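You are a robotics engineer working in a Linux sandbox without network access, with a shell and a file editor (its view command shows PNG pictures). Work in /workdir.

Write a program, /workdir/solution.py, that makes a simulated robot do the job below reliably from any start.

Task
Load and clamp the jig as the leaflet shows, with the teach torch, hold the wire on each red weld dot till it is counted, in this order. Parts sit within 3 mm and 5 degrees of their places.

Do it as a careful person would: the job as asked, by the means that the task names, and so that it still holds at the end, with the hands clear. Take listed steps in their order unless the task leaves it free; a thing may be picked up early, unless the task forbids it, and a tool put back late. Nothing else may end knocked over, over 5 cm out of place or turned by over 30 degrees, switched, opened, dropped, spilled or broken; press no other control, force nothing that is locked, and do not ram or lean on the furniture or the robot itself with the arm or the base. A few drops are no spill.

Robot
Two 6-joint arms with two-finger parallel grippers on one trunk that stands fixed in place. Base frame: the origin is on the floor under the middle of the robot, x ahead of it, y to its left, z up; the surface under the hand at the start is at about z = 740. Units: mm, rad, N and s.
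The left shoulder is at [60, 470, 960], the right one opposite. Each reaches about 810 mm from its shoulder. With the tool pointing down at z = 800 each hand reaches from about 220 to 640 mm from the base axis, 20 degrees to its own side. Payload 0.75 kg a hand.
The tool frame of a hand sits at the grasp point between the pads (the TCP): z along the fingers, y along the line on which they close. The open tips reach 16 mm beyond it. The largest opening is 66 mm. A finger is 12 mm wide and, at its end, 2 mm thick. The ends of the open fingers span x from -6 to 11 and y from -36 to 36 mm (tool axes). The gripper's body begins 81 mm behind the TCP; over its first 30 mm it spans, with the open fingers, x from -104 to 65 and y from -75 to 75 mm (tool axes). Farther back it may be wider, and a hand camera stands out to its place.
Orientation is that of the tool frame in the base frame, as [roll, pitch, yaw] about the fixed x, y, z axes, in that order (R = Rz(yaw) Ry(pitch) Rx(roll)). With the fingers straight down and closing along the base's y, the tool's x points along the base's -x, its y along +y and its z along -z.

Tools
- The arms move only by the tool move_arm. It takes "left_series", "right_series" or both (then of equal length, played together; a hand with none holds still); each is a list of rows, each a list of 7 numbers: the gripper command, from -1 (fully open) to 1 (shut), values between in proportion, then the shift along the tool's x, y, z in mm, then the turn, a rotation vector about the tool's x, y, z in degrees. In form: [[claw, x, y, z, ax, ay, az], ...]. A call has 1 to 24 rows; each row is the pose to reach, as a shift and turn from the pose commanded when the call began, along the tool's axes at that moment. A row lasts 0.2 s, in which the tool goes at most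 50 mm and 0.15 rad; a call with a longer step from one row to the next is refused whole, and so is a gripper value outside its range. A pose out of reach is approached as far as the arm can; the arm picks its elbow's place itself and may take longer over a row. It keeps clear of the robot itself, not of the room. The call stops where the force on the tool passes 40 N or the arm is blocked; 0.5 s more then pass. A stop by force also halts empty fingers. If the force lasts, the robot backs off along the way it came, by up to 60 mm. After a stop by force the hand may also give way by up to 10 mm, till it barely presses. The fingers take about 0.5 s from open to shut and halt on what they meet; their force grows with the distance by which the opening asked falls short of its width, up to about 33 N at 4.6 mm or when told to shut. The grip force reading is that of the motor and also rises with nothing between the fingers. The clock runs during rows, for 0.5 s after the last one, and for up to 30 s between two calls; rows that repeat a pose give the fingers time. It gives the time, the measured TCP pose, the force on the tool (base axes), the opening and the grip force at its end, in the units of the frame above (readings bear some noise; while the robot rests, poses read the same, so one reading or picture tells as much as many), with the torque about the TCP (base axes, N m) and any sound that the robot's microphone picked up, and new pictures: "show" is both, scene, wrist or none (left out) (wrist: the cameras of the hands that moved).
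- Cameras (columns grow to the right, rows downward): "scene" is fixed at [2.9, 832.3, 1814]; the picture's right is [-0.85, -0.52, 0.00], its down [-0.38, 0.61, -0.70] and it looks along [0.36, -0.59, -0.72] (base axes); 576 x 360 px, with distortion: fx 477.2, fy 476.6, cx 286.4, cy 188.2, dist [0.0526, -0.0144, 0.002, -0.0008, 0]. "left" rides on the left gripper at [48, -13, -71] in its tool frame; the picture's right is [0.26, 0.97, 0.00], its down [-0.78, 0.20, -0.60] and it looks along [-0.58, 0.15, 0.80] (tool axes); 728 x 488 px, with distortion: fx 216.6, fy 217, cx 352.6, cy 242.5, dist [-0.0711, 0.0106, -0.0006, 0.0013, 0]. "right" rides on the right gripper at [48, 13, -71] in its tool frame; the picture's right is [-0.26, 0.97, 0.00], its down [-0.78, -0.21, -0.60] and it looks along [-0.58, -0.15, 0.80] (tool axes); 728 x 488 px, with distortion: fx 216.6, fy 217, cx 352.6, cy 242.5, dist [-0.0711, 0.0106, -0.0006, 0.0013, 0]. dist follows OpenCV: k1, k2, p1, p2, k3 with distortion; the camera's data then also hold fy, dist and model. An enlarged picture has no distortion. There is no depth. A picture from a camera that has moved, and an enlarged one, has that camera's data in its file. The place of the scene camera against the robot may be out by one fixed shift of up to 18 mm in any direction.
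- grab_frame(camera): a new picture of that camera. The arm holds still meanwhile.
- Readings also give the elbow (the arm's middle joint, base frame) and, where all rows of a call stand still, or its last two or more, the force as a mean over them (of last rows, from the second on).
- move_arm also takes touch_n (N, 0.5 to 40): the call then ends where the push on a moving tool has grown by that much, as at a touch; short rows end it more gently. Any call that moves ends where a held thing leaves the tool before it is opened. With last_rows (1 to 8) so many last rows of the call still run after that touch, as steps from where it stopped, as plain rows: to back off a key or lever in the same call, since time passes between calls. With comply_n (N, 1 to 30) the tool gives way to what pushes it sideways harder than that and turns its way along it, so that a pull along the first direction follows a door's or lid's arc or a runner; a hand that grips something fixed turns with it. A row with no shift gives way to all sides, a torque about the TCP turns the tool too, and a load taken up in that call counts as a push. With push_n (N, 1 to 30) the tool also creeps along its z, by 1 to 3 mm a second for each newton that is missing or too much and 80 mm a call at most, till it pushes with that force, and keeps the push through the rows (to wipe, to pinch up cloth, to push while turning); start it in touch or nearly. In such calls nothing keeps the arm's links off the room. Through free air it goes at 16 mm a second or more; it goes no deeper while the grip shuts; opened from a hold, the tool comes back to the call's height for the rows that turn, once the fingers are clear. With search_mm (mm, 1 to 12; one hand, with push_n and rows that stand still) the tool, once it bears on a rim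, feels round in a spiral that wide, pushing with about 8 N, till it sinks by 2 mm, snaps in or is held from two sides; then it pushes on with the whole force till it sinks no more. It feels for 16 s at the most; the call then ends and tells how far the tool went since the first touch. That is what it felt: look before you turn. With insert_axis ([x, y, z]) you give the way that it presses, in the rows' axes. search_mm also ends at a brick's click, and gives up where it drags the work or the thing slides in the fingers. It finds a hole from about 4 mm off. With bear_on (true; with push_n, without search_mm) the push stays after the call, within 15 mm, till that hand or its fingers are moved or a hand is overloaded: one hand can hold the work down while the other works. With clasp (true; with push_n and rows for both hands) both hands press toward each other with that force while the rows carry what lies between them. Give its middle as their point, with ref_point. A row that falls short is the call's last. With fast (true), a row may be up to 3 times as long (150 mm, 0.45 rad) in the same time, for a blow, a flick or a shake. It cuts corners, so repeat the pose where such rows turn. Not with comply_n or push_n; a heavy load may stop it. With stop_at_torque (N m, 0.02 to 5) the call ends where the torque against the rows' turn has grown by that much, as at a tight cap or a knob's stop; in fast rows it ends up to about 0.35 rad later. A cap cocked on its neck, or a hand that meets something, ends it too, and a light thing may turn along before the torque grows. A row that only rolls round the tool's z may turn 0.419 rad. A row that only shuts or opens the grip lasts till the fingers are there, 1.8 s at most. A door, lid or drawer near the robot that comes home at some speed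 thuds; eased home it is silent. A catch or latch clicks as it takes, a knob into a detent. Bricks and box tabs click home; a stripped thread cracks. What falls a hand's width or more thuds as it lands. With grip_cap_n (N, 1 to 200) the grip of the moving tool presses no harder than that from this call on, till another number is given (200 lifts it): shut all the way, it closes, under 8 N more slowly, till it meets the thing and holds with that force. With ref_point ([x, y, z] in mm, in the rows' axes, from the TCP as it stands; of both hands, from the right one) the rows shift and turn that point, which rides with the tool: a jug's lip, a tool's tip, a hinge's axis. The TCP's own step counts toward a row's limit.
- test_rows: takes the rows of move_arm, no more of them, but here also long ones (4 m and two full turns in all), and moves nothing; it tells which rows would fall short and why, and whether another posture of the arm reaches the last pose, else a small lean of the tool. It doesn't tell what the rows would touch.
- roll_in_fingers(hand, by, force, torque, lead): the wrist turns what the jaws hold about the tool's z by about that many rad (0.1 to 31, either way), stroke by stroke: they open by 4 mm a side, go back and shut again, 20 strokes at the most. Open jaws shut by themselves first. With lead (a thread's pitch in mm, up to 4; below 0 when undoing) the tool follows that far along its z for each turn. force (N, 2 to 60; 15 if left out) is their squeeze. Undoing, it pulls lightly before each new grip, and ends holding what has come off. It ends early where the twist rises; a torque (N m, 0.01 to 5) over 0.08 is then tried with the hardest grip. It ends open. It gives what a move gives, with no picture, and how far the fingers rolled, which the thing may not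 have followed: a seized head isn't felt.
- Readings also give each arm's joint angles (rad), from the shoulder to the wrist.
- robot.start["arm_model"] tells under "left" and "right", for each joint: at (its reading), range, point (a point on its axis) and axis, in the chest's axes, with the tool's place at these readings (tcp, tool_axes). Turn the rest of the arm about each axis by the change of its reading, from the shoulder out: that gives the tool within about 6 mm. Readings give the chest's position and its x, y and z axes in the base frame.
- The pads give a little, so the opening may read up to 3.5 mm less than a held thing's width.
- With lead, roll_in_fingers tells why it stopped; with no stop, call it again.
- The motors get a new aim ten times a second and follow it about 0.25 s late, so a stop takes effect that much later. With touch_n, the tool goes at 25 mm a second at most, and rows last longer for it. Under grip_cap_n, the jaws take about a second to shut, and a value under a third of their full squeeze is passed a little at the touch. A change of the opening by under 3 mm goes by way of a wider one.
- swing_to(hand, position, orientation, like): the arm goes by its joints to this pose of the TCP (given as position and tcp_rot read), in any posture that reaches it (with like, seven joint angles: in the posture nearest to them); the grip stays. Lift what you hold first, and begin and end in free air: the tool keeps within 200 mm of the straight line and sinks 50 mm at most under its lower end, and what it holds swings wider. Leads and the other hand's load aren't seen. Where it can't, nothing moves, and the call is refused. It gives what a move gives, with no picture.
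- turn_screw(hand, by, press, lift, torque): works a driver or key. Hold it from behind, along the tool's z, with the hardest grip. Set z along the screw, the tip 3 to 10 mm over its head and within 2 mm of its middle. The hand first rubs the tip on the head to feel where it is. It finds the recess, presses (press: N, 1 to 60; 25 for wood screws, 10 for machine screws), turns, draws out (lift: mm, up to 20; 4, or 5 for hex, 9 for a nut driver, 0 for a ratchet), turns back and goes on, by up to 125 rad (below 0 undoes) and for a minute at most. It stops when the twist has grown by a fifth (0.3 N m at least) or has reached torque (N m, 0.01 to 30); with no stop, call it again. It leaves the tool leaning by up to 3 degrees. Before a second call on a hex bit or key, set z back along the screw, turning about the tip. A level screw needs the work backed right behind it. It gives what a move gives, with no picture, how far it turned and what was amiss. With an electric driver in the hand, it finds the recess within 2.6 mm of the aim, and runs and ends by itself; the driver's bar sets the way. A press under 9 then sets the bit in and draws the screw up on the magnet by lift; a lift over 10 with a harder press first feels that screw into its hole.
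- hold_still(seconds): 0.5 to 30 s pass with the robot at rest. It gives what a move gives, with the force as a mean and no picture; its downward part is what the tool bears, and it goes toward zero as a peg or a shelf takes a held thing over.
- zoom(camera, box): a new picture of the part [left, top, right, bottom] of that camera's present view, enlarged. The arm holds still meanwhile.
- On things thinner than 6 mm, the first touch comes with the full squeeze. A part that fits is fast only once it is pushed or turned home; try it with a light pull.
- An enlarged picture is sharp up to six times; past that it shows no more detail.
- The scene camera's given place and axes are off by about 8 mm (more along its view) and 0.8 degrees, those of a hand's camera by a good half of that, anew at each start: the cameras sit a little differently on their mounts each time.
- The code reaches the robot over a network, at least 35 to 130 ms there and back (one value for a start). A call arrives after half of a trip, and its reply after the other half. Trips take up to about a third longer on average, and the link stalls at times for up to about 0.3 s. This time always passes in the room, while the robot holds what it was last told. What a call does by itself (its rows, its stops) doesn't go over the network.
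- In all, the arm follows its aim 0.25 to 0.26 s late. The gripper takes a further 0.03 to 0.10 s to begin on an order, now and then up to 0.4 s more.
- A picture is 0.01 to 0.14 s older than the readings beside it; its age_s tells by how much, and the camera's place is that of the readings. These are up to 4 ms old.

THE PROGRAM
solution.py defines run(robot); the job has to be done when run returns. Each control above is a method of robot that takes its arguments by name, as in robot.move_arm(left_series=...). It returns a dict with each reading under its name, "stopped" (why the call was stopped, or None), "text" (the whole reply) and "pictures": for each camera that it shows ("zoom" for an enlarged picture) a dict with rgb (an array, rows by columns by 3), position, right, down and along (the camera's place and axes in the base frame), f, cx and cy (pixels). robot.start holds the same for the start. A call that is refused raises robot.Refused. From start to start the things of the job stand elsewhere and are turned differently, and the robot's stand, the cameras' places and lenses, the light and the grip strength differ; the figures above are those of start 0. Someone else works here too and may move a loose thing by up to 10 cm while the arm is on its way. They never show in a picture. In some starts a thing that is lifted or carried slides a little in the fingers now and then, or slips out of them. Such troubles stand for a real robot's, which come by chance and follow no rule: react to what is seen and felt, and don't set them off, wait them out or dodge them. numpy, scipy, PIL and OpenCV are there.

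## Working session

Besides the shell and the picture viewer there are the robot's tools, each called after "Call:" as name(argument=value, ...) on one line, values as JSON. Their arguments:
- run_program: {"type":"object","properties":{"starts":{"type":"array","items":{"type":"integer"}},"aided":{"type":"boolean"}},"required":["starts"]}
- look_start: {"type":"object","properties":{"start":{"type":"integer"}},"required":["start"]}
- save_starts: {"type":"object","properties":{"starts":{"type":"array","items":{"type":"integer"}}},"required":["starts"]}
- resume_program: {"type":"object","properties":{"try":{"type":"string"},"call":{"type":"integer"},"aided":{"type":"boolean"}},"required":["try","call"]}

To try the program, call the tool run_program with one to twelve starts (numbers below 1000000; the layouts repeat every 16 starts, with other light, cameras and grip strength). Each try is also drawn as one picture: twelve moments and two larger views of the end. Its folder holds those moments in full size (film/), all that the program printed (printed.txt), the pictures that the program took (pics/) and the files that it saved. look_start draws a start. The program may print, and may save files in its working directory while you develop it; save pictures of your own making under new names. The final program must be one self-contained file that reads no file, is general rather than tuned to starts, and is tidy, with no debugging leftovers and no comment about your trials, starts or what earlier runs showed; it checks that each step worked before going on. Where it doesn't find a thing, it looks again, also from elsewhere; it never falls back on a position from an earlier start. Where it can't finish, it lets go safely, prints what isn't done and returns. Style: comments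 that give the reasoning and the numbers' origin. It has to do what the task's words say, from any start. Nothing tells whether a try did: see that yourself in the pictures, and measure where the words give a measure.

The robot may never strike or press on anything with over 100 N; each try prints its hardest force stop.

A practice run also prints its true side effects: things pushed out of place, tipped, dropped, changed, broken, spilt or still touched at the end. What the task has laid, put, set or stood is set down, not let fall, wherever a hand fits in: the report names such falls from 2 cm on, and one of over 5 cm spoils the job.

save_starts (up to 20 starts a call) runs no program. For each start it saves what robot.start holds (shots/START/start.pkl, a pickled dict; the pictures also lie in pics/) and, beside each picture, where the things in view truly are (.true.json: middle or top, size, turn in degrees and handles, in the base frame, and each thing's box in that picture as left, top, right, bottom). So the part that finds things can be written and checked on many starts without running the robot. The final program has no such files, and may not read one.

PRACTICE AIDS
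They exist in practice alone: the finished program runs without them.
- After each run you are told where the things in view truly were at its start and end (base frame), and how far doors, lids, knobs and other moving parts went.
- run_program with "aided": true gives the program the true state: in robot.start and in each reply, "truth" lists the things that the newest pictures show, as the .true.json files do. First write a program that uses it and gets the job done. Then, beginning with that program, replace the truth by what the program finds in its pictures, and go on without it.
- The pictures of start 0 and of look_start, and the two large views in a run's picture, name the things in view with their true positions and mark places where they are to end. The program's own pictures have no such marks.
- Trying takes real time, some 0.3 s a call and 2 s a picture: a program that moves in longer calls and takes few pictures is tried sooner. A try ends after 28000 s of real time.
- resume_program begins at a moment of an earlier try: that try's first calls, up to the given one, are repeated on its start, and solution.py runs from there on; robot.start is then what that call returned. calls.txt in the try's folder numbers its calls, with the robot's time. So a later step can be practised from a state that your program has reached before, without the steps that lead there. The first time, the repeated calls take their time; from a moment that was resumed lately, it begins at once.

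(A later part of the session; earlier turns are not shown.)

```bash
cd /workdir; cat src/p6_plan.py; cat src/p7_cell.py
```

```text
# ------------------------------------------------------------------ planning

def hold(along, height, lean, deep=0.0, skew=0.0):
    """The tool's pose, leaning about y and skewed about itself, its tips `deep` beyond (along, 0, height)."""
    return shift(along, 0, height) @ turn('y', 180 + lean) @ turn('z', skew) @ shift(z=deep) @ shift(*-FINGER_TIPS)


def holds_of(kind):
    """The ways to hold a kind of part: the tool's poses in its frame, its widths there, their costs."""
    leans = np.array([0, 10, 20, 28, 35, 42, 48, 55])
    if kind in BARS:
        offsets = range(-75, 76, 15) if kind is RAIL else (-25, -10, 0, 10, 25)
        roll, along, lean = combinations((0, 90, 180, 270), offsets, np.union1d(leans, -leans))
        return turn('x', roll) @ hold(along, -3, lean), np.full(len(lean), 25), (along / 25) ** 2
    # By the head from any side; by the stem where a fallen peg's head is hemmed in.
    head, stem = kind.solids
    ways = [(max(7, head.high[2] / 2), lean, 2 * head.high[0], 0) for lean in (*leans, 65, 80, 95, 110)]
    ways += [(head.high[2] - 3.5, lean, 2 * head.high[0], 3) for lean in leans[3:]]  # for more reach
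    ways += [(height, lean, 2 * stem.high[0], 2) for height in (-13, stem.low[2] + 7) for lean in (80, 95, 110, 130)]
    height, lean, width, cost = np.r_[ways, np.array(ways[1:]) * (1, -1, 1, 1)].T
    return hold(0, height, lean, 3.5), width, cost


def makeshift_holds(arms, kind, pose, obstacles):
    """The six best of the shallow and skewed holds on a peg at this pose: by its head, or end to end."""
    lean, skew = combinations(range(-130, 131, 5), (-30, -15, 0, 15, 30))
    spin, slope, askew, flip = combinations((0, 4, 8), (90, 98), (-15, 0, 15), (-90, 90))
    holds = np.r_[hold(0, kind.high[2] / 2, lean, 1.2, skew),
                  turn('z', spin) @ hold(0, (kind.low[2] + kind.high[2]) / 2, slope, 0, askew + flip)]
    widths = np.r_[20 * np.cos(np.radians(skew)) + 12 * np.sin(np.radians(abs(skew))),
                   kind.high[2] - kind.low[2] + abs(askew) / 8]
    awkward = np.r_[3 + abs(skew) / 10, 6 + abs(askew) / 5]
    tools = pose @ kind.spins @ holds[:, None]
    costs = np.min([reach_cost(arm, tools) for arm in arms], 0) + awkward[:, None]
    for h, s in np.argwhere(np.isfinite(costs)):
        costs[h, s] += crowding(tools[h, s], widths[h] + 8, obstacles)
    best = np.argsort(costs.min(1))[:6]
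    return holds[best], widths[best], awkward[best]


def strain(q):
    """What a posture costs: nothing in mid-range, much near the limits, where moves get rough."""
    margins = np.minimum(q - LOWEST, HIGHEST - q)
    cost = 7 * (np.maximum(1 - margins / (20, 8, 25, 30, 28, 15), 0) ** 2).sum(-1)
    return np.where((margins > (1, 1, 1, 3, 2, 3)).all(-1), cost, np.inf)


def reach_cost(arm, tools, lift=60):
    """What it costs an arm to grip or let go at these poses, and to lift straight up from them.

    The fingers have to close about level, and the less they lean the better.
    """
    lean = tilt(-tools[..., :3, 2])
    costs = np.where((abs(tools[..., 2, 1]) < 0.6) & (lean < 58),
                     (lean / 42) ** 2 + 10 * tools[..., 2, 1] ** 2, np.inf)
    fit = np.isfinite(costs)
    low, high = arm.joints_for(tools[fit]), arm.joints_for(shift(z=lift) @ tools[fit])
    costs[fit] += np.maximum(strain(low), strain(high)) + (abs(high - low).max(-1) / 25) ** 4
    return costs


def hand_gap(pose, opening, obstacles):
    """The hand's room at a pose. Its body is modelled more roughly than its fingers."""
    return clearance(moved(finger_pair(FINGER, opening), pose), obstacles,
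                     clearance(moved(HAND_BODY, pose), obstacles) - 3)


def crowding(pose, opening, obstacles):
    """What the things around cost the hand, which comes and goes straight from above."""
    gap = hand_gap(pose, opening, obstacles)
    return 12 / (gap + 1.5) - 12 / 18.5 if gap > 0.5 else np.inf


def free_spots(kind, rests, obstacles):
    """Poses in which a part can be left on the bench, and a cost for each one's lack of room."""
    obstacles = [solid for solid in obstacles if solid is not BENCH_TOP]
    # Only the strip in front of the jig is in easy reach of both hands, so it is searched more finely.
    places = shift(*np.c_[combinations(range(-195, -140, 15), range(-255, 256, 15)),
                          combinations(range(-165, 200, 36), range(-300, 460, 36))], TABLE)
    spots, gaps = [], []
    for rest in rests:
        yaws = range(0, 360, 30) if rest is not kind.rests[0] else range(0, 180, 30) if kind in BARS else [0]
        frames, corners = (places[:, None] @ turn('z', yaws)).reshape(-1, 4, 4), carry(rest, kind.corners)
        column = box(*zip(corners.min(0)[:2], corners.max(0)[:2]), (2, 140), spacing=12)
        edge = BENCH_TOP.low[0] + (12 if kind in PEGS else 4)  # a peg may roll
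        spots += list(frames @ rest)
        gaps += [clearance([there], obstacles, min(25, there.low[0] - edge)) for there in map(column.moved, frames)]
    spots, gaps = np.array(spots), np.array(gaps)
    return spots[gaps > 8], 30 / gaps[gaps > 8]


class Move:
    """One carry: the arm, its grip on the part, and the part's poses before and after."""

    def __init__(self, part, arm, grip, width, source, target, in_jig, cost):
        self.part, self.arm, self.grip, self.width = part, arm, grip, width
        self.source, self.target, self.in_jig, self.cost = source, target, in_jig, cost


def plan_move(arms, part, slots, obstacles):
    """The next carry on a part's way to the first of these slots, or None if there is no way.

    With no slots, the way ends anywhere on the bench. A bar that no hand reaches squarely is
    gripped as if it lay rolled a little, for so it will once the fingers have shut.
    """
    def easy(plan):
        tool = plan.source @ plan.grip
        return plan.arm.held or reach_cost(plan.arm, tool[None]) + crowding(tool, plan.width + 8, obstacles) < 7

    kind, holds, plans = part.kind, holds_of(part.kind), []
    sunk = max(0, TABLE - min(solid.low[2] for solid in part.solids))
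    for roll in (0, 10, -10, 18, -18, 26, -26) if kind in BARS else [0]:
        pose = shift(z=sunk + abs(roll) / 8) @ part.pose @ turn('x', roll)
        plans += plans_from(pose, *holds, arms, part, slots, obstacles)
        if any(map(easy, plans)):
            break
    else:
        if kind in PEGS:
            holds = map(np.concatenate, zip(holds, makeshift_holds(arms, kind, pose, obstacles)))
            plans += plans_from(pose, *holds, arms, part, slots, obstacles)
    return min(plans, key=lambda plan: plan.cost, default=None)


def plans_from(pose, holds, widths, awkward, arms, part, slots, obstacles):
    """The first carries of the best ways with one carry, two, and so on till one way is cheap.

    A way may lead over free spots or the other slots, where the part changes hands or grips. Costs
    are first those of reach alone; those of crowding, which take long to find, are added for the
    best way until that has them all.
    """
    kind = part.kind
    holder = [a for a, arm in enumerate(arms) if arm.held is part]
    for a in holder:
        holds, widths, awkward = np.r_[[arms[a].grip], holds], np.r_[arms[a].gap + 1, widths], np.r_[0, awkward]
    # A peg is let go just over its seat, so that the fingertips stay off the frame.
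    poses = np.array([pose] + [shift(z=3 * (kind in PEGS)) @ slot for slot in slots])

    def reach_costs(poses):
        return np.array([[reach_cost(arm, pose @ kind.spins @ holds[:, None]) + awkward[:, None] / 2
                          for arm in arms] for pose in poses], np.float32)

    def cheapest(carries, tolls, goals):
        least = costs.min(-1)
        while True:
            to_go, choices = np.where(goals, tolls, np.inf), []
            for _ in range(carries):
                onward = least + to_go[:, None, None]
                totals = (least + onward.min(0)).reshape(len(poses), -1)
                choices.insert(0, (totals, onward.argmin(0)))
                to_go = totals.min(1) + tolls
            if np.isinf(totals[0].min()):
                return None
            at, grasps = 0, []
            for options, ends in choices:
                way = np.unravel_index(options[at].argmin(), ends.shape)
                grasps += [(end, *way, costs[end][way].argmin()) for end in (at, ends[way])]
                at = ends[way]
            if known.issuperset(grasps):
                (_, a, h, s), (at, _, _, t) = grasps[:2]
                return Move(part, arms[a], holds[h], widths[h], pose @ kind.spins[s],
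                            poses[at] @ kind.spins[t], at <= len(slots), totals[0].min())
            at, a, h, s = grasp = min(set(grasps) - known)
            opening = widths[h] + (5 if 0 < at <= len(slots) else 8)
            costs[grasp] += crowding(poses[at] @ kind.spins[s] @ holds[h], opening, obstacles)
            least[at, a, h] = costs[at, a, h].min()
            known.add(grasp)

    costs, known, plans = reach_costs(poses), set(), []
    for a in holder:
        costs[0], costs[0, a, 0, 0], known = np.inf, 0, {(0, a, 0, 0)}
    tolls = np.r_[np.inf, np.where(np.arange(len(slots)), 7, 0)]
    if slots:
        plans.append(cheapest(1, tolls, np.arange(len(poses)) == 1))
    # A fallen peg may be laid down another way round; a rolled bar is righted by standing it on end.
    # A pin is too slender to be stood on its tip.
    fallen = (pose @ kind.spins)[:, 2, 2].max() < 0.85
    rests = [kind.rests[k] for k in ([1] if kind is PIN else [0] if not fallen else [0, 1] if kind is BUSH else [0, 4])]
    for carries in (2, 3, 4) if slots else (1, 2, 3):
        if np.isinf(costs[0]).all() or any(plan and plan.cost < 12 * carries - 17 for plan in plans):
            break
        if len(poses) == 1 + len(slots):
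            spots, cramped = free_spots(kind, rests, obstacles)
            poses, costs = np.r_[poses, spots], np.r_[costs, reach_costs(spots)]
            tolls = np.r_[tolls, 5 + cramped + length(spots[:, :3, 3] - part.place) / 400]  # 5 a carry
        away = (length(poses[:, :3, 3] - part.place) > 60) & ((poses[:, 2, 2] > 0.9) | (kind in PEGS))
        plans.append(cheapest(carries, tolls, np.arange(len(poses)) == 1 if slots else away))
    return list(filter(None, plans))


def plan_drag(arms, part, obstacles):
    """The arm, and its first and last pose, to roll or drag a part sideways under its shut fingertips."""
    k = 2 if part.kind in PEGS else 0
    across = unit(np.cross(part.pose[:3, k], (0, 0, 1)))
    axis = part.place + np.outer(np.linspace(part.kind.low[k], part.kind.high[k], 8)[1:-1], part.pose[:3, k])
    crests = [column[np.min([solid.distance(column) for solid in part.solids], 0) < 0.5][-1]
              for column in axis[:, None] + np.outer(range(20), (0, 0, 1))]
    aside, lean, roll = combinations((-15, 0, 15), np.r_[0:31:10, 36:52:3], (-30, 0, 30, 150, 180, 210))
    for way in sorted((across, -across), key=lambda way: -clearance(
            moved(part.solids, shift(*25 * way + (0, 0, 30))), obstacles, 30)):
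        strokes = []
        nearing = [arm for arm in arms if way @ unit(part.place - arm.shoulder[:3, 3]) < 0.2]
        for arm, crest in itertools.product(nearing, crests):
            tools = shift(*crest) @ turn('z', heading(crest - arm.shoulder[:3, 3]) + aside) @ hold(0, 0, -lean, 0, roll)
            tools = shift(z=5 * np.sin(np.radians(lean)) - 4) @ tools  # the tips' lower corner 4 mm deep
            tools = np.stack([shift(*-4 * way) @ tools, shift(*30 * way) @ tools], 1)
            costs = reach_cost(arm, tools, 30).mean(1)
            for i in np.argsort(costs)[:min(40, np.isfinite(costs).sum())]:
                gap = min(hand_gap(tool, 0, obstacles) for tool in tools[i])
                strokes += [(costs[i] - 2 * min(gap, 5), arm, *tools[i])] * int(gap > -1.5)
        if strokes:
            return min(strokes, key=lambda stroke: stroke[0])[1:]
    raise Trouble('no hand can get at a %s' % part.kind.name)


# ------------------------------------------------------------------ the robot at the bench

PARKED = {'left': np.array([-80.0, -15, 115, 0, 80, 0]), 'right': np.array([80.0, -15, 115, 0, 80, 0])}
STAND = box((-250, 165), (-700, 700), (780, 826), spacing=200)  # under the arms, in the robot's frame
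FOREARM = box((-30, 30), (-35, 35), (-200, 100), spacing=25)  # in the frame of the forearm's roll


class Cell:
    """The two arms, and what is known of the things on the bench."""

    def __init__(self, robot):
        self.robot = robot
        self.arms = [Arm(robot, name) for name in SHOULDERS]
        self.levers = [Thing(LEVER, lever_pose(quadrant, LEVER_OPEN)) for quadrant in QUADRANTS]
        self.torch = Thing(TORCH, TORCH_AT_REST)
        self.leaflet = Thing(LEAFLET, shift(245, 205, TABLE))  # give or take 60 mm, till it is seen
        self.stand, self.parts = STAND, []
        self.scene = View(robot.start['pictures']['scene'])

    def loose(self, *but):
        but += tuple(arm.held for arm in self.arms)
        return [solid for thing in [*self.levers, self.torch, self.leaflet, *self.parts] if thing not in but
                for solid in thing.solids]

    def obstacles(self, *but):
        return [*FIXED, self.stand, *self.loose(*but)]

    def enlarge(self, camera, view, points):
        """A new picture, from where `view` was taken, that these points fill, or with 0.25 mm a pixel."""
        pixels = view.project(points)
        finest = 0.25 * view.focal[0] / carry(inverse(view.pose), points)[:, 2].mean()
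        scale = np.clip(max(finest, *np.ptp(pixels, axis=0) / view.size), 1 / 6, 0.9)
        half = view.size * scale / 2
        middle = np.clip((pixels.min(0) + pixels.max(0)) / 2, half, view.size - half)
        reply = self.robot.zoom(camera=camera, box=np.r_[middle - half, middle + half].astype(int).tolist())
        close = View(reply['pictures']['zoom'])
        close.pose, close.hand = view.pose, view.hand
        return close

    def find_jig(self):
        """Draw the arms out of the scene camera's way, and put everything into the jig's frame."""
        for arm in self.arms:
            arm.take_command()
            arm.follow(subdivide([arm.q, np.r_[arm.q[0], PARKED[arm.name][1:]], PARKED[arm.name]]))
        for _ in range(3):
            self.scene = View(self.robot.grab_frame(camera='scene')['pictures']['scene'])
            given = self.scene.pose
            for jig in jig_guesses(self.scene):
                self.scene.pose = inverse(jig) @ given
                close = self.enlarge('scene', self.scene, box((-170, 170), (-260, 200), (TABLE, 800)).points)
                if locate_camera(close, self.loose(), sigmas(10, 10, 12, 0.8, 0.8, 0.8)):
                    self.scene.pose, self.stand = close.pose, STAND.moved(inverse(jig))
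                    for arm in self.arms:
                        arm.shoulder = inverse(jig) @ arm.shoulder
                    self.leaflet.put(measure(self.scene, LEAFLET, self.leaflet.pose, [], self.leaflet.pose,
                                             sigmas(20, 30, 2, 0.3, 0.5, 4)).pose)
                    return
        raise Trouble('the scene camera does not show the jig')

    def route(self, arm, goal):
        """The lowest way over the bench that leaves 18 mm of room, else the roomiest."""
        obstacles, body = self.obstacles(), arm.solids

        def room(path):
            path = np.array(path)
            return min(clearance(moved(body, pose) + [FOREARM.moved(arm.shoulder @ forearm)], obstacles)
                       for pose, forearm in zip(arm.pose_at(path), link_poses(path)[3]))

        def climb(q, height):
            pose = arm.pose_at(q)
            rise = max(0, height - min(solid.low[2] for solid in moved(body, pose)))
            inward = unit(arm.shoulder[:2, 3] - pose[:2, 3])
            tops = [np.clip(arm.joints_for(shift(*way * rise, rise) @ pose), LOWEST, HIGHEST)
                    for way in (inward * 0.15, -pose[:2, 2], inward)]
            return max(tops, key=lambda top: min(8, room(subdivide([q, top]))))

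        routes = []
        for height in (825, 865, 900, 960, 1040):  # over pins, clamps, the torch and the leaflet
            tops = [climb(arm.q, height), climb(goal, height)]
            routes.append((room(subdivide(tops, 0.7)), -height, [*tops, goal]))
            if routes[-1][0] >= 18:
                break
        gap, _, corners = max(routes)
        if gap < 3:
            raise Trouble('there is no free way for the %s arm' % arm.name)
        return corners

    def travel(self, arm, goal):
        """Go to these joint angles. Only one arm is over the bench at a time."""
        if goal is not PARKED[arm.name]:
            self.park(*[other for other in self.arms if other is not arm])
        goal = np.clip(goal, LOWEST, HIGHEST)
        # In a stretched arm friction alone can read as 40 N and stop the call: go on more slowly.
        for pace in (1, 0.5, 0.3, 0.3):
            if arm.follow(subdivide([arm.q] + self.route(arm, goal), pace)):
                if abs(arm.q - goal).max() < 3:
                    return
                arm.take_command()  # friction explains no such miss
        raise Trouble('the %s arm does not get through: %s' % (arm.name, arm.reply['stopped']))

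    def park(self, *arms):
        for arm in arms:
            if abs(arm.q - PARKED[arm.name]).max() > 6:
                self.travel(arm, PARKED[arm.name])

    def look(self, arm):
        arm.send([arm.aim], show='wrist')
        view = View(arm.reply['pictures'][arm.name])
        arm.calibrate(view, self.loose())
        return view

    def look_at(self, arm, spot, distance=300, side=(0, 0)):
        """Look at a spot from above, or from as far to one side (mm per mm of height) as the arm can."""
        azimuth, lean, roll = combinations(range(0, 360, 20), range(0, 61, 12), range(0, 360, 30))
        sights = shift(*spot) @ turn('z', azimuth) @ turn('y', 180 + lean) @ turn('z', roll) @ shift(z=-distance)
        # The middle of the camera's free view, over the fingertips, is 20 degrees off the tool's z.
        tools = sights @ turn('y', 20) @ shift(*-arm.mount[:3, 3])
        joints = arm.joints_for(tools)
        costs = strain(joints) + 6 * length(sights[:, :3, 2] + unit(np.r_[side, 1])) + length(joints - arm.q) / 200
        arm.opening = arm.opening if arm.held else 66
        for i in np.argsort(costs)[:np.isfinite(costs).sum()]:
            if clearance(moved(arm.solids, tools[i]), self.obstacles()) > 18:
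                self.travel(arm, joints[i])
                break
        return self.look(arm)

    def nearest_arm(self, place):
        return min(self.arms, key=lambda arm: length(arm.shoulder[:2, 3] - place[:2]))

    def close_up(self, arm, view, kind, pose):
        return self.enlarge(arm.name, view, carry(pose, kind.corners + 15 * np.sign(kind.corners)))

    def missing(self, kind):
        return sum(slot[0] is kind for slot in SLOTS) > sum(part.kind is kind for part in self.parts)

    def spot_parts(self, arm, view, thorough):
        """Add the missing parts that a picture suggests and an enlarged one bears out."""
        closes = []
        for group in ([RAIL], [PLAIN, MARKED], [PIN], [BUSH]):
            find = bar_suspects if group[0] in BARS else peg_suspects
            for ends in find(view, group[0], self.loose()) if any(map(self.missing, group)) else []:
                kinds, beneath = list(filter(self.missing, group)), view.on_level([view.project(ends.mean(0))], TABLE + 8)
                if not kinds or not view.shows(beneath, [solid for part in self.parts for solid in part.solids]).all():
                    continue
                around = np.concatenate([circle(8) * 36 + end for end in ends])
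                if not any(close.frames(around).all() for close in closes):
                    closes.append(self.enlarge(arm.name, view, around))
                close = next((close for close in closes if close.frames(around).all()), closes[-1])
                part = identify(close, kinds, ends, self.obstacles(), thorough)
                if part and clearance(part.solids, self.obstacles()) > -5:
                    self.parts.append(part)

    def survey(self, kinds, looks, near=None):
        """Look over the bench, first near a given place, till no part of these kinds is missing."""
        spots = [(0, -330), (0, 330), (160, -160), (-150, -150), (0, 0), (150, 100), (0, -480), (-150, 200), (0, 520)]
        if near is not None:
            spots = sorted([near[:2], *spots], key=lambda spot: length(near[:2] - spot))
        sides = [(0, 0), (-0.6, 0.3), (0.2, -0.6), (0.2, 0.6)]
        for (i, spot), (j, side) in sorted(itertools.product(enumerate(spots), enumerate(sides)),
                                           key=lambda way: way[0][0] + way[1][0] * (6 if near is None else 1.5))[:looks]:
            if any(map(self.missing, kinds)):
                arm = self.nearest_arm(spot)
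                self.spot_parts(arm, self.look_at(arm, (*spot, PLATE), 230 if j else 300, side), j or near is not None)
```

```bash
cd /workdir; cat src/p8_load.py
```

```text
# ------------------------------------------------------------------ loading the jig

# How far over its seat a part's lowest point is level with what it has to get into.
ENTRY = {RAIL: 14, MARKED: 25, PLAIN: 25, PIN: 37, BUSH: 24}


def examine(cell, arm, part, in_slot=False):
    """Measure a part from close by, or forget it if it is not about where it was."""
    view, kind, before = cell.look(arm), part.kind, part.pose
    close = cell.close_up(arm, view, kind, before)
    yaws = (0, -8, 8) if kind in PEGS and before[2, 2] < 0.9 else [0]
    fit = best_fit(close, kind, shift(*part.place) @ turn('z', yaws) @ shift(*-part.place) @ before, cell.obstacles(part))
    cell.parts = [other for other in cell.parts if (
        fit.share > SURE - 0.05 if other is part else other.done or not is_gone(view, other, cell.obstacles(other)))]
    if part in cell.parts:
        seen = fit.pose
        if kind in PEGS or not in_slot:
            seen = settled(close, kind, seen, before if in_slot else rested(kind, seen))
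        part.put(min(seen @ kind.spins, key=lambda pose: abs(pose - before).sum()))
    cell.spot_parts(arm, view, part not in cell.parts)
    if part not in cell.parts:
        raise Trouble('the %s is not where it was' % kind.name)


def check_grip(cell, arm):
    """Look at the held thing. It can slide along the pads and swing between them; a peg can also twist."""
    kind, view = arm.held.kind, cell.look(arm)
    close, pads = cell.close_up(arm, view, kind, arm.load_pose), arm.pose @ shift(*FINGER_TIPS)

    def fit_near(pose, rough):
        return measure(close, kind, pose, cell.obstacles(), pads, sigmas(2.5, 0.5, 3, 2, 2.5, 1), rough)

    fit = fit_near(arm.load_pose, False)
    if fit.share < 0.65:
        swing, other = combinations(range(-90, 91, 9), range(-2, 3))
        slips = turn('y', swing) @ (turn('z', 12 * other) if kind in PEGS else shift(x=9 * other))
        ranked = sorted((fit_near(pose, True) for pose in pads @ slips @ inverse(pads) @ arm.load_pose),
                        key=lambda rough: -rough.evidence)
        slipped = max((fit_near(rough.pose, False) for rough in ranked[:3]), key=lambda fine: fine.evidence)
        if slipped.share > fit.share + 0.1:
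            fit = slipped
    if fit.share > 0.45:
        arm.grip = inverse(fit.pose) @ arm.pose
    arm.held.put(arm.load_pose)


def roomy_opening(pose, width, obstacles):
    """The opening that leaves the fingers as much room inside as outside, up to 9 mm a side."""
    return max(width + np.arange(5, 19), key=lambda opening: min(
        (opening - width) / 2, clearance(moved(finger_pair(FINGER, opening), pose), obstacles) + 1))


def grasp(arm, pose, width, obstacles, squeeze=FULL_SQUEEZE):
    """Come down round a thing from above, and shut the fingers on it."""
    arm.open(roomy_opening(pose, width, obstacles))
    arm.reach(shift(z=25) @ pose, (1.5, 5))
    arm.reach(pose, (1, 1.8))
    arm.open(0, squeeze)
    # The pads give by up to 3.5 mm, and a thing held askew is wider.
    if not 0.7 * width < arm.gap < 1.35 * width:
        raise Trouble('the fingers shut to %.0f mm instead of %.0f' % (arm.gap, width))


def rise(arm, height):
    """Straight up; the shoulder's friction swallows some of a first try."""
    top = shift(z=height) @ arm.pose
    for _ in range(3):
        arm.slide(top)
        if arm.miss(top)[1] > -5:
            return


def way_out(part, tool, width, obstacles):
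    """The shortest drag after which a part can go straight up: it may lie under a clamp's handle."""
    around = [solid for solid in obstacles if solid is not BENCH_TOP]
    lying = clearance(moved(part.solids, shift(z=3)), around, 2)
    for reach, way in itertools.product((0, 8, 16, 24, 32, 45, 60, 90), circle(8)):
        drag = shift(*way * reach)
        if (all(clearance(moved(part.solids, shift(*way * reach * k / 4 + (0, 0, 3))), around) >= lying - 0.5 for k in range(1, 5))
                and all(clearance(moved(part.solids, shift(z=z) @ drag), around) > (3 if reach else -1) for z in (12, 30, 50))
                and (not reach or hand_gap(drag @ tool, width, around) > 2)):
            return drag
    return shift()


def hover(cell, arm, tool):
    """Go over a grasp, as low as the wide open hand is free."""
    above = next(pose for pose in shift(z=range(45, 400, 10)) @ tool if hand_gap(pose, 66, cell.obstacles()) > 8)
    arm.opening = 66
    cell.travel(arm, arm.joints_for(above))


def approach(cell, arm, part, tool):
    """Look at a part from over a grasp. Gives how it has moved, or None if that calls for a new plan."""
    planned = part.pose
    hover(cell, arm, tool)
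    examine(cell, arm, part)
    return part.pose @ inverse(planned) if distance_between(part.kind, part.pose, planned) < 7 else None


def pick(cell, move):
    """Take a part up, unless it is seen too far from where it was."""
    arm, part = move.arm, move.part
    change = approach(cell, arm, part, move.source @ move.grip)
    if change is None:
        return False
    tool = change @ move.source @ move.grip
    grasp(arm, tool, move.width, cell.obstacles(part))
    arm.take(part, change @ move.source)
    drag = way_out(part, tool, move.width, cell.obstacles())
    if drag[:2, 3].any():
        arm.reach(shift(z=1) @ drag @ tool, (3, 5))
    rise(arm, 45)
    return True


def draw_out(cell, part):
    """Stroke a part that no hand can get round toward where there is more room, and find it again."""
    arm, first, last = plan_drag(cell.arms, part, cell.obstacles(part))
    change = approach(cell, arm, part, first)
    if change is not None:
        arm.open(0)
        arm.reach(shift(z=10) @ change @ first, (1, 2))
        arm.slide(change @ first, 4, free=False)
        arm.follow(arm.line(change @ first, change @ last, 2.5), free=False)
        rise(arm, 50)
        cell.parts.remove(part)
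        cell.survey([part.kind], 8, part.place)


def enter(arm, move, side):
    """Bring a part's lowest points a centimetre into its slot."""
    kind = move.part.kind
    ends = [kind.low * (x, 0, 1) for x in ((-1, 1) if kind in BARS else [0])]
    ends, level = carry(inverse(arm.grip), ends), shift(z=ENTRY[kind] - 3 * (kind in PEGS)) @ move.target
    if kind in (MARKED, PLAIN):
        # A tube has 1 mm of play between the rails, less than the arm can aim. So one end goes in
        # first, well short of its rail, and is pushed against it; then the other end fits.
        edge = shift(side * kind.high[0], move.target[1, 3], FRAME)
        above, *steps = [edge @ shift(side * x, 0, z) @ turn('y', side * pitch) @ inverse(edge) @ level
                         for x, z, pitch in ((-4, 4, 7), (-4, -6, 7), (3, -6, 7), (3, -11, 0))]
    else:
        above, *steps = shift(z=[4, -10]) @ level
    arm.reach(above @ arm.grip, (0.8, 2.2), ends)
    for step in steps:
        arm.slide(step @ arm.grip, 2.5, free=False)


def put(cell, move, side):
    """Set the held part down and let go. False, with it still in hand, if it does not get there."""
    arm, part, kind = move.arm, move.part, move.part.kind
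    entry = ENTRY[kind] * move.in_jig
    cell.travel(arm, arm.joints_for(shift(z=entry + 30) @ move.target @ arm.grip))
    for _ in range(3):
        arm.slide(shift(z=entry + 15) @ move.target @ arm.grip)
        believed = arm.load_pose
        check_grip(cell, arm)
        tool = move.target @ arm.grip
        if np.isinf(reach_cost(arm, tool[None])) or hand_gap(shift(z=3) @ tool, move.width + 3, cell.obstacles()) < -1:
            return False
        if distance_between(kind, believed, arm.load_pose) < 5:
            break
    if move.in_jig:
        enter(arm, move, side)
        check_grip(cell, arm)
        height = part.place[2] - move.target[2, 3]
        if height > entry - 5 - 3 * (kind in PEGS) or distance_between(kind, part.pose, shift(z=height) @ move.target) > 4:
            rise(arm, entry + 15 - height)
            return False
    else:
        arm.reach(shift(z=6) @ tool, (3, 2))
    tool = move.target @ arm.grip
    arm.slide(shift(z=-2.5) @ tool, 4, free=False)
    arm.let_go()
    arm.open(roomy_opening(tool, move.width, cell.obstacles(part)))
    part.put(shift(z=-3 * (move.in_jig and kind in PEGS)) @ move.target)
    rise(arm, 45)
    return True


def advance(cell, move, slots):
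    """Make a carry toward the first of these slots, or to a free spot if there are none."""
    part = move.part
    if not (move.arm.held or pick(cell, move)):
        return
    for tries, side in enumerate((1, -1, 1, -1, 1)):
        if put(cell, move, side):
            if move.in_jig:
                examine(cell, move.arm, part, in_slot=True)
            return
        # After three tries a new grip is the better hope, so the part goes back on the bench.
        move = plan_move(cell.arms, part, slots if tries < 2 else [], cell.obstacles())
        if not move:
            break
    raise Trouble('the %s cannot be set down' % part.kind.name)


def sits(part, slot):
    """The task allows 3 mm. An end that has not dropped home is 5 mm up or more, on a stop's slope."""
    return length(part.place - slot[:3, 3]) < 2.8 and distance_between(part.kind, part.pose, slot) < 4


def in_the_way(part):
    """Whether a part is where the frame is to lie, or the fingers that lay it."""
    return clearance(part.solids, [box((-70, 70), (-130, 130), (PLATE, 850), spacing=10)]) < 14


def recover(cell):
    """After a trouble: set down what is still held, open the hand and lift it clear."""
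    for arm in cell.arms:
        if arm.held:
            lowered = next(shift(z=-z) for z in range(0, 400, 2) if clearance(
                moved(arm.held.kind.solids, shift(z=-z) @ arm.load_pose)
                + moved(hand_solids(arm.gap), shift(z=-z) @ arm.pose), cell.obstacles()) < 1)
            arm.slide(lowered @ arm.pose, 4, free=False)
            arm.let_go()
        if hand_gap(arm.pose, arm.gap, cell.obstacles()) < 10:
            arm.open(max(arm.opening, arm.gap + 8 * (arm.opening == 0)))
            rise(arm, 50)


def next_move(cell, kind, slots):
    """The part to move next, its move if there is one, and the slots that it is bound for."""
    loose = sorted((part for part in cell.parts if not part.done), key=lambda part: length(part.place - slots[0][:3, 3]))
    wishes = [(part, []) for part in loose if part.kind is not kind and in_the_way(part)]
    wishes = wishes or [(part, slots) for part in loose if part.kind is kind]
    first = wishes[0][0]
    if clearance(first.solids, moved(kind.solids, slots[0])) < 10:
        wishes = wishes[:1]
    wishes += [(part, []) for part in loose if part is not first and clearance(part.solids, first.solids, 30) < 30]
    for part, places in wishes:
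        move = plan_move(cell.arms, part, places, cell.obstacles(part))
        if move:
            return part, move, places
    return first, None, []


def fill(cell, kind, slots):
    """Get a part of this kind into the first slot. Each round does one carry, as the pictures call for."""
    trouble = 'it does not come to sit right'
    for _ in range(16):
        if all(part.done for part in cell.parts if part.kind is kind):
            cell.survey([kind], 30)
        spare = [part for part in cell.parts if part.kind is kind and not part.done]
        if not spare:
            raise Trouble('no picture shows the next %s' % kind.name)
        for part in spare:
            if sits(part, slots[0]):
                part.done = True
                part.put(slots[0])
                return
        part, move, places = next_move(cell, kind, slots)
        try:
            if move:
                advance(cell, move, places)
            else:
                draw_out(cell, part)
        except Trouble as error:
            trouble = error
            print('Trying again: %s.' % error)
            recover(cell)
            cell.parts = [other for other in cell.parts if other is not part]
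            cell.survey([part.kind], 8, part.place)
    raise Trouble('a %s is not loaded: %s' % (kind.name, trouble))


def load_jig(cell):
    # A first look at the jig calibrates each arm.
    for arm in cell.arms:
        cell.spot_parts(arm, cell.look_at(arm, (0, 0, PLATE)), False)
    cell.survey(BARS + PEGS, 10)
    for k, (kind, slot) in enumerate(SLOTS):
        # The near rail's slot is a good place for the far rail to change hands.
        fill(cell, kind, [slot] + [pose for other, pose in SLOTS[k + 1:] if other is kind is RAIL])
```

```bash
cd /workdir; cat src/p9_clamps.py src/pa_torch.py; cat dev/full.py dev/build
```

```text
# ------------------------------------------------------------------ shutting the clamps

def read_lever(cell, arm, view, k):
    """The angle by which a clamp is seen to be open."""
    lever, quadrant = cell.levers[k], QUADRANTS[k]
    close = cell.enlarge(arm.name, view, carry(lever_pose(quadrant, 0), box((-75, 55), (-20, 20), (-30, 75)).points))
    poses = lever_pose(quadrant, np.arange(0, LEVER_OPEN + 1, 10))
    fit = max((measure(close, LEVER, pose, cell.obstacles(lever), pose, sigmas(1, 1, 1, 0.3, 3, 0.3)) for pose in poses),
              key=lambda fit: fit.evidence)
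    if fit.share < 0.6:
        raise Trouble("a clamp's handle is not seen")
    angle = -to_step(inverse(poses[0]) @ fit.pose)[4]
    lever.put(lever_pose(quadrant, angle))
    return angle


# In a stretched arm the friction of shoulder and elbow adds up to a reading of over 40 N, which
# stops the call, if they turn opposite ways. So in a stroke the elbow turns along with the shoulder.
ELBOW_SHARE = 0.25
# Where a lever can be held (x and z in its frame), its width there, and the angle to take it to.
# The soft wrist trails by some 10 degrees of the lever's turn, so the handle is taken beyond shut.
HANDLE, PAD = [(-6.6, 54, 16.5, -10), (-5.2, 42, 16.5, -10)], [(40.5, -5, 13, 25)]


def plan_stroke(arm, quadrant, place, start, obstacles):
    """The cost, the arm, its tool's poses and the place, to turn a lever that it holds at that place.

    Handle and pad are round, so the fingers may close on them from any side, and the lever can
    swing between the pads. The wrist only rises or sinks, and the hand swings from it.
    """
    def tool(angle, lean):
        return lever_pose(quadrant, angle) @ shift(x, 0, z) @ turn('z', spin) @ hold(0, 0, lean, 4)

    def elbow(angle, lean):
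        return arm.joints_for(tool(angle, lean))[..., 1:3] @ (-ELBOW_SHARE, 1)

    x, z, width, end = place
    angles, step = np.linspace(start, end, 2 + int((start - end) / 4), retstep=True)
    spin, lean = combinations(range(0, 360, 15), range(-160, 161, 3))
    kept, strokes = elbow(start, lean), [tool(start, lean)]
    costs = np.sin(np.radians(spin)) ** 2 + 0.3 * (end > 0)
    for angle in angles[1:]:
        lean = lean + step * np.cos(np.radians(spin))
        for _ in range(4):
            miss, slope = elbow(angle, lean) - kept, elbow(angle, lean + 0.5) - elbow(angle, lean - 0.5)
            lean = lean - np.clip(miss * slope / (slope ** 2 + 0.01), -2, 2)
        strokes.append(tool(angle, lean))
        costs += miss ** 2 / 10
    strokes, best = np.stack(strokes, 1), (np.inf,)
    costs += reach_cost(arm, strokes).mean(1)
    # The lever's other end is in the way too; only at the ends of the stroke do the fingers open.
    far_end = [solid for solid in LEVER.solids if solid.distance(np.array([x, 0, z])) > 25]
    checks = [(0, 8), (-1, 8)] + [(k, 0) for k in range(3, len(angles) - 1, 3)]
    for i in np.argsort(costs):
        for k, wider in checks:
            if costs[i] < best[0]:
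                around = obstacles + moved(far_end, lever_pose(quadrant, angles[k]))
                costs[i] += 2 * crowding(strokes[i, k], width + wider, around) / len(checks)
        if costs[i] < best[0]:
            best = costs[i], arm, strokes[i], place
    return best if len(best) > 1 else None


def swing_lever(cell, lever, arm, tools, width):
    """Grip a lever, lightly so that it can swing, and take it along these tool poses or till it clicks."""
    hover(cell, arm, tools[0])
    cell.look(arm)
    grasp(arm, tools[0], width, cell.obstacles(lever), 14)
    for pace in (0.35, 0.2, 0.15):
        path = arm.joints_for(tools[length(tools[:, :3, 3] - arm.pose[:3, 3]).argmin():])
        path[:, 2] = ELBOW_SHARE * path[:, 1]
        arm.goal = arm.q
        if (arm.follow(subdivide([arm.q, *path - path[0] + arm.q], pace), free=False)
                or arm.reply.get('heard') or 'left the tool' in arm.reply['stopped']):
            break
    arm.open(roomy_opening(arm.pose, width, cell.obstacles(lever)))
    rise(arm, 70)


def shut_clamp(cell, k):
    lever, quadrant = cell.levers[k], QUADRANTS[k]
    arm, angles = cell.nearest_arm(lever.place), []
    for side in ((0, 0), (0, 0.4), (0, -0.4), (-0.4, 0)) * 2:
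        try:
            angle = read_lever(cell, arm, cell.look_at(arm, lever.place, 240, side), k)
            if angle < 3:
                return
            # An open handle may be at the end of the arm's reach; the pad then brings it up.
            strokes = [plan_stroke(other, quadrant, place, angle, cell.obstacles(lever))
                       for place in (HANDLE + PAD if angle > 60 else HANDLE) for other in cell.arms]
            strokes = sorted(filter(None, strokes), key=lambda stroke: stroke[0])
            if not strokes:
                raise Trouble('no hand can get at a clamp')
            # Where a stroke has left the lever as it was, the next best one is tried.
            _, arm, tools, (_, _, width, end) = strokes[sum(abs(angle - old) < 8 for old in angles) % len(strokes)]
            angles.append(angle)
            swing_lever(cell, lever, arm, tools, width)
            lever.put(lever_pose(quadrant, max(end, 0)))
        except Trouble as error:
            print('Trying again: %s.' % error)
            recover(cell)
    raise Trouble('a clamp does not shut')


def shut_clamps(cell):
    """The farthest first, since a shut clamp's handle stands in the way."""
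    places = [lever.place for lever in cell.levers]
    for k in np.argsort([-length(cell.nearest_arm(place).shoulder[:3, 3] - place) for place in places]):
        shut_clamp(cell, k)


# ------------------------------------------------------------------ teaching the dots

DOTS = np.array([(x * DOT, y * 117.5, FRAME) for x, y in ((-1, -1), (1, -1), (1, 1), (-1, 1))])
# Once the jig is shut, the teach unit shows 'POINTS n/4'. These are the points of its display about
# the 'n/4', 1 mm apart, and the strokes of its digits, in mm to the right and down.
DISPLAY = combinations([365], range(-220, -290, -1), range(855, 805, -1)).T
DIGITS = [[(6, 1), (3, 3), (2, 10), (3, 17), (6, 18), (10, 17), (11, 10), (10, 3), (6, 1)],
          [(2, 5), (7, 1), (7, 18), (2, 18), (12, 18)],
          [(2, 5), (4, 1), (9, 1), (11, 6), (2, 16), (2, 18), (12, 18)],
          [(2, 4), (4, 1), (9, 1), (11, 6), (6, 9), (11, 12), (10, 18), (4, 18), (1, 15)],
          [(10, 18), (10, 1), (8, 1), (1, 14), (13, 14)]]


def read_count(cell, arm):
    """How many dots the teach unit has counted, by the scene camera or else by the hand's."""
    for side in (None, (-1, 0), (-1, 0.5), (-1, -0.5)):
        view = cell.look_at(arm, (300, -250, 800), 300, side) if side else cell.enlarge('scene', cell.scene, DISPLAY)
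        face, scores = sample(view.rgb, view.project(DISPLAY))[:, 1].reshape(70, 50).T, []
        for digit in DIGITS:
            strokes = [np.add(digit, 3), np.array([(19, 22), (23, 3)]), np.add(DIGITS[4], (25, 3))]
            text = cv2.GaussianBlur(cv2.polylines(np.zeros((26, 43), np.float32), strokes, False, 1, 2), (0, 0), 1)
            scores.append(cv2.matchTemplate(face, text, cv2.TM_CCOEFF_NORMED).max())
        if max(scores) > 0.8:  # the right digit scores 0.95, other words 0.5
            return np.argmax(scores)
    raise Trouble('the teach unit shows no count')


def plan_torch(arm, obstacles):
    """The grip on the torch, and its pose at each dot.

    The nozzle points down but some 25 degrees off plumb, as it does from a level handle: the arm
    then reaches farther, and the wire slides less when the handle gives way between the pads.
    """
    along, lean = combinations((-10, 0, 10), range(-14, 29, 7))
    grips, body = hold(along, -4, lean), TORCH.solids + moved(finger_pair(FINGER, 28), hold(0, -4, 0))
    yaw, slant = combinations(range(-170, 11, 6), range(18, 43, 3))
    poses = shift(*DOTS.T)[:, None] @ turn('z', yaw) @ turn('y', slant) @ inverse(WIRE)
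    tall = [solid for solid in obstacles if solid.high[2] > FRAME + 5]
    gaps = np.array([[clearance(moved(body, pose), tall) for pose in row] for row in poses])
    awkward = np.where(gaps > 6, 3 - gaps / 7, np.inf) + (yaw / 120) ** 2 + ((slant - 25) / 10) ** 2
    plans = []
    for grip, offset in zip(grips, along):
        tool = TORCH_AT_REST @ grip
        # The wrist must not take the long way round, which would wind the cable about the hand.
        rolls = (arm.joints_for(poses @ grip) - arm.joints_for(tool))[..., [3, 5]].sum(-1)
        costs = reach_cost(arm, poses @ grip, 25) + awkward + np.where(abs(rolls + yaw) < 120, 0, np.inf)
        cost = reach_cost(arm, tool[None])[0] + crowding(tool, 38, obstacles) + (offset / 10) ** 2
        plans.append((cost + costs.min(1).sum() / 2, grip, poses[range(len(DOTS)), costs.argmin(1)]))
    cost, grip, poses = min(plans, key=lambda plan: plan[0])
    if np.isinf(cost):
        raise Trouble('the torch cannot be brought to all dots')
    return grip, poses


def see_torch_at_rest(cell, arm):
    fit = measure(cell.look(arm), TORCH, TORCH_AT_REST, cell.obstacles(cell.torch), TORCH_AT_REST,
                  sigmas(4, 3, 3, 3, 2, 1))
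    if fit.share < SURE or length(fit.step[1:3]) > 8 or length(fit.step[3:]) > 15:
        raise Trouble('the torch is not seen in its rest')
    cell.torch.put(fit.pose)


def take_torch(cell, arm, grip):
    torch = cell.torch
    hover(cell, arm, TORCH_AT_REST @ grip)
    see_torch_at_rest(cell, arm)
    grasp(arm, torch.pose @ grip, 28, cell.obstacles(torch))
    arm.take(torch, torch.pose)
    rise(arm, 35)
    check_grip(cell, arm)


def touch_dot(cell, arm, pose, count):
    """Hold the wire on a dot, pressing a little more each time, and tell whether the count has risen."""
    cell.travel(arm, arm.joints_for(shift(z=20) @ pose @ arm.grip))
    check_grip(cell, arm)
    tool, wire = pose @ arm.grip, [carry(inverse(arm.grip), WIRE[:3, 3])]
    # The shoulder alone brings it down, 1 mm for this turn; friction keeps the other joints as aimed.
    down, counted = np.array([0, 0.1, 0, 0, 0, 0]), False
    arm.reach(arm.pose_at(arm.joints_for(tool) - 4 * down), (0.8, 1.8), wire)
    for _ in range(7):
        arm.goal = arm.q
        path = subdivide([arm.q, arm.q + (1.5 + max(arm.miss(tool, wire)[1], 0)) * down], 0.06)
        arm.follow(path + path[-1:] * 6)  # with the call's end, 1.5 s at rest; the unit asks for 1 s
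        depth = -arm.miss(tool, wire)[1]
        counted = depth > 0 and read_count(cell, arm) > count
        if counted or depth > 4:
            break
    rise(arm, 20)
    return counted or read_count(cell, arm) > count


def return_torch(cell, arm):
    # From high over the rest, the cable hangs down behind the rear fork and not into it.
    for x, z in ((40, 170), (0, 35)):
        cell.travel(arm, arm.joints_for(shift(x, 0, z) @ TORCH_AT_REST @ arm.grip))
    check_grip(cell, arm)
    arm.reach(shift(z=22) @ TORCH_AT_REST @ arm.grip, (1.5, 4))
    arm.slide(shift(z=-3) @ TORCH_AT_REST @ arm.grip, 4, free=False)
    arm.let_go()
    arm.open(46)
    rise(arm, 45)
    see_torch_at_rest(cell, arm)


def teach_dots(cell):
    arm = cell.nearest_arm(cell.torch.place)
    grip, poses = plan_torch(arm, cell.obstacles(cell.torch))
    for count in range(read_count(cell, arm), len(DOTS)):
        # Where aiming at its middle does not count, the aim goes round it.
        for aside in [(0, 0, 0)] * 2 + list(2 * circle(6)):
            try:
                if not arm.held:
                    take_torch(cell, arm, grip)
                if touch_dot(cell, arm, shift(*aside) @ poses[count], count):
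                    break
            except Trouble as error:
                print('Trying again: %s.' % error)
                if not arm.held:
                    recover(cell)
        else:
            raise Trouble('only %d dots are counted' % count)


# ------------------------------------------------------------------ the job

def tidy_up(cell):
    for arm in cell.arms:
        if arm.held is cell.torch:
            return_torch(cell, arm)


def clear_hands(cell):
    recover(cell)
    cell.park(*cell.arms)


def succeeds(step, cell):
    try:
        step(cell)
        return True
    except (Trouble, cell.robot.Refused) as error:
        print('Stopped: %s.' % error)
        return False


def run(robot):
    cell = Cell(robot)
    steps = [(Cell.find_jig, 'finding the jig'), (load_jig, 'loading the jig'),
             (shut_clamps, 'shutting the clamps'), (teach_dots, 'teaching the weld dots')]
    while steps and succeeds(steps[0][0], cell):
        steps.pop(0)
    # These are done however far the job has got.
    steps += [step for step in ((tidy_up, 'putting the torch back'), (clear_hands, 'taking the hands clear'))
              if not succeeds(step[0], cell)]
    print('Not done: %s.' % ', '.join(name for _, name in steps) if steps
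          else 'The jig is loaded and clamped, and all four dots are counted.')
def _count(old,c,a):
    r=old(c,a); log(' count',r,*([(a.load_pose@WIRE)[:3,3]-DOTS[length(DOTS-(a.load_pose@WIRE)[:3,3]).argmin()]] if a.held else [])); return r
def _rest(old,c,a):
    try: return old(c,a)
    finally: log('TORCH seen',STATE['cal'],'%.2f'%STATE['last'].share,STATE['last'].step,tt())
def _ptorch(old,a,o): g,P=old(a,o); log('TORCH',to_step(g),[(heading(p[:3,0]).round(),tilt((p@WIRE)[:3,2]).round()) for p in P]); return g,P
def _load(old,c):
    if not STATE['again']: return old(c)
    c.parts=[Thing(k,p) for k,p in SLOTS]
    for p in c.parts: p.done=True
for _n,_f in (('read_count',_count),('see_torch_at_rest',_rest),('plan_torch',_ptorch),('load_jig',_load)): wrap(globals(),_n,_f)
_run=run
def run(robot):
    robot=Spy(robot); STATE['again']=(resumed(robot) and SKIP_LOAD) or 'L' not in STATE.get('mode','L'); J=[t['centre'] for t in STATE['truth'] if t['name']=='small weld jig']
    if J: STATE['J']=np.array(J[0])
    STATE['limit']=6600; attempt(_run,robot); log('END',STATE['t'],np.bincount(STATE.get('nudges',[0])),round(time.process_time()))
SKIP_LOAD=True
#!/bin/sh
cd /workdir; if [ -z "$1" ]; then cat src/p*.py > solution.py; else cat src/p*.py dev/harness.py dev/truth.py dev/spy.py dev/$1.py > solution.py; fi
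```

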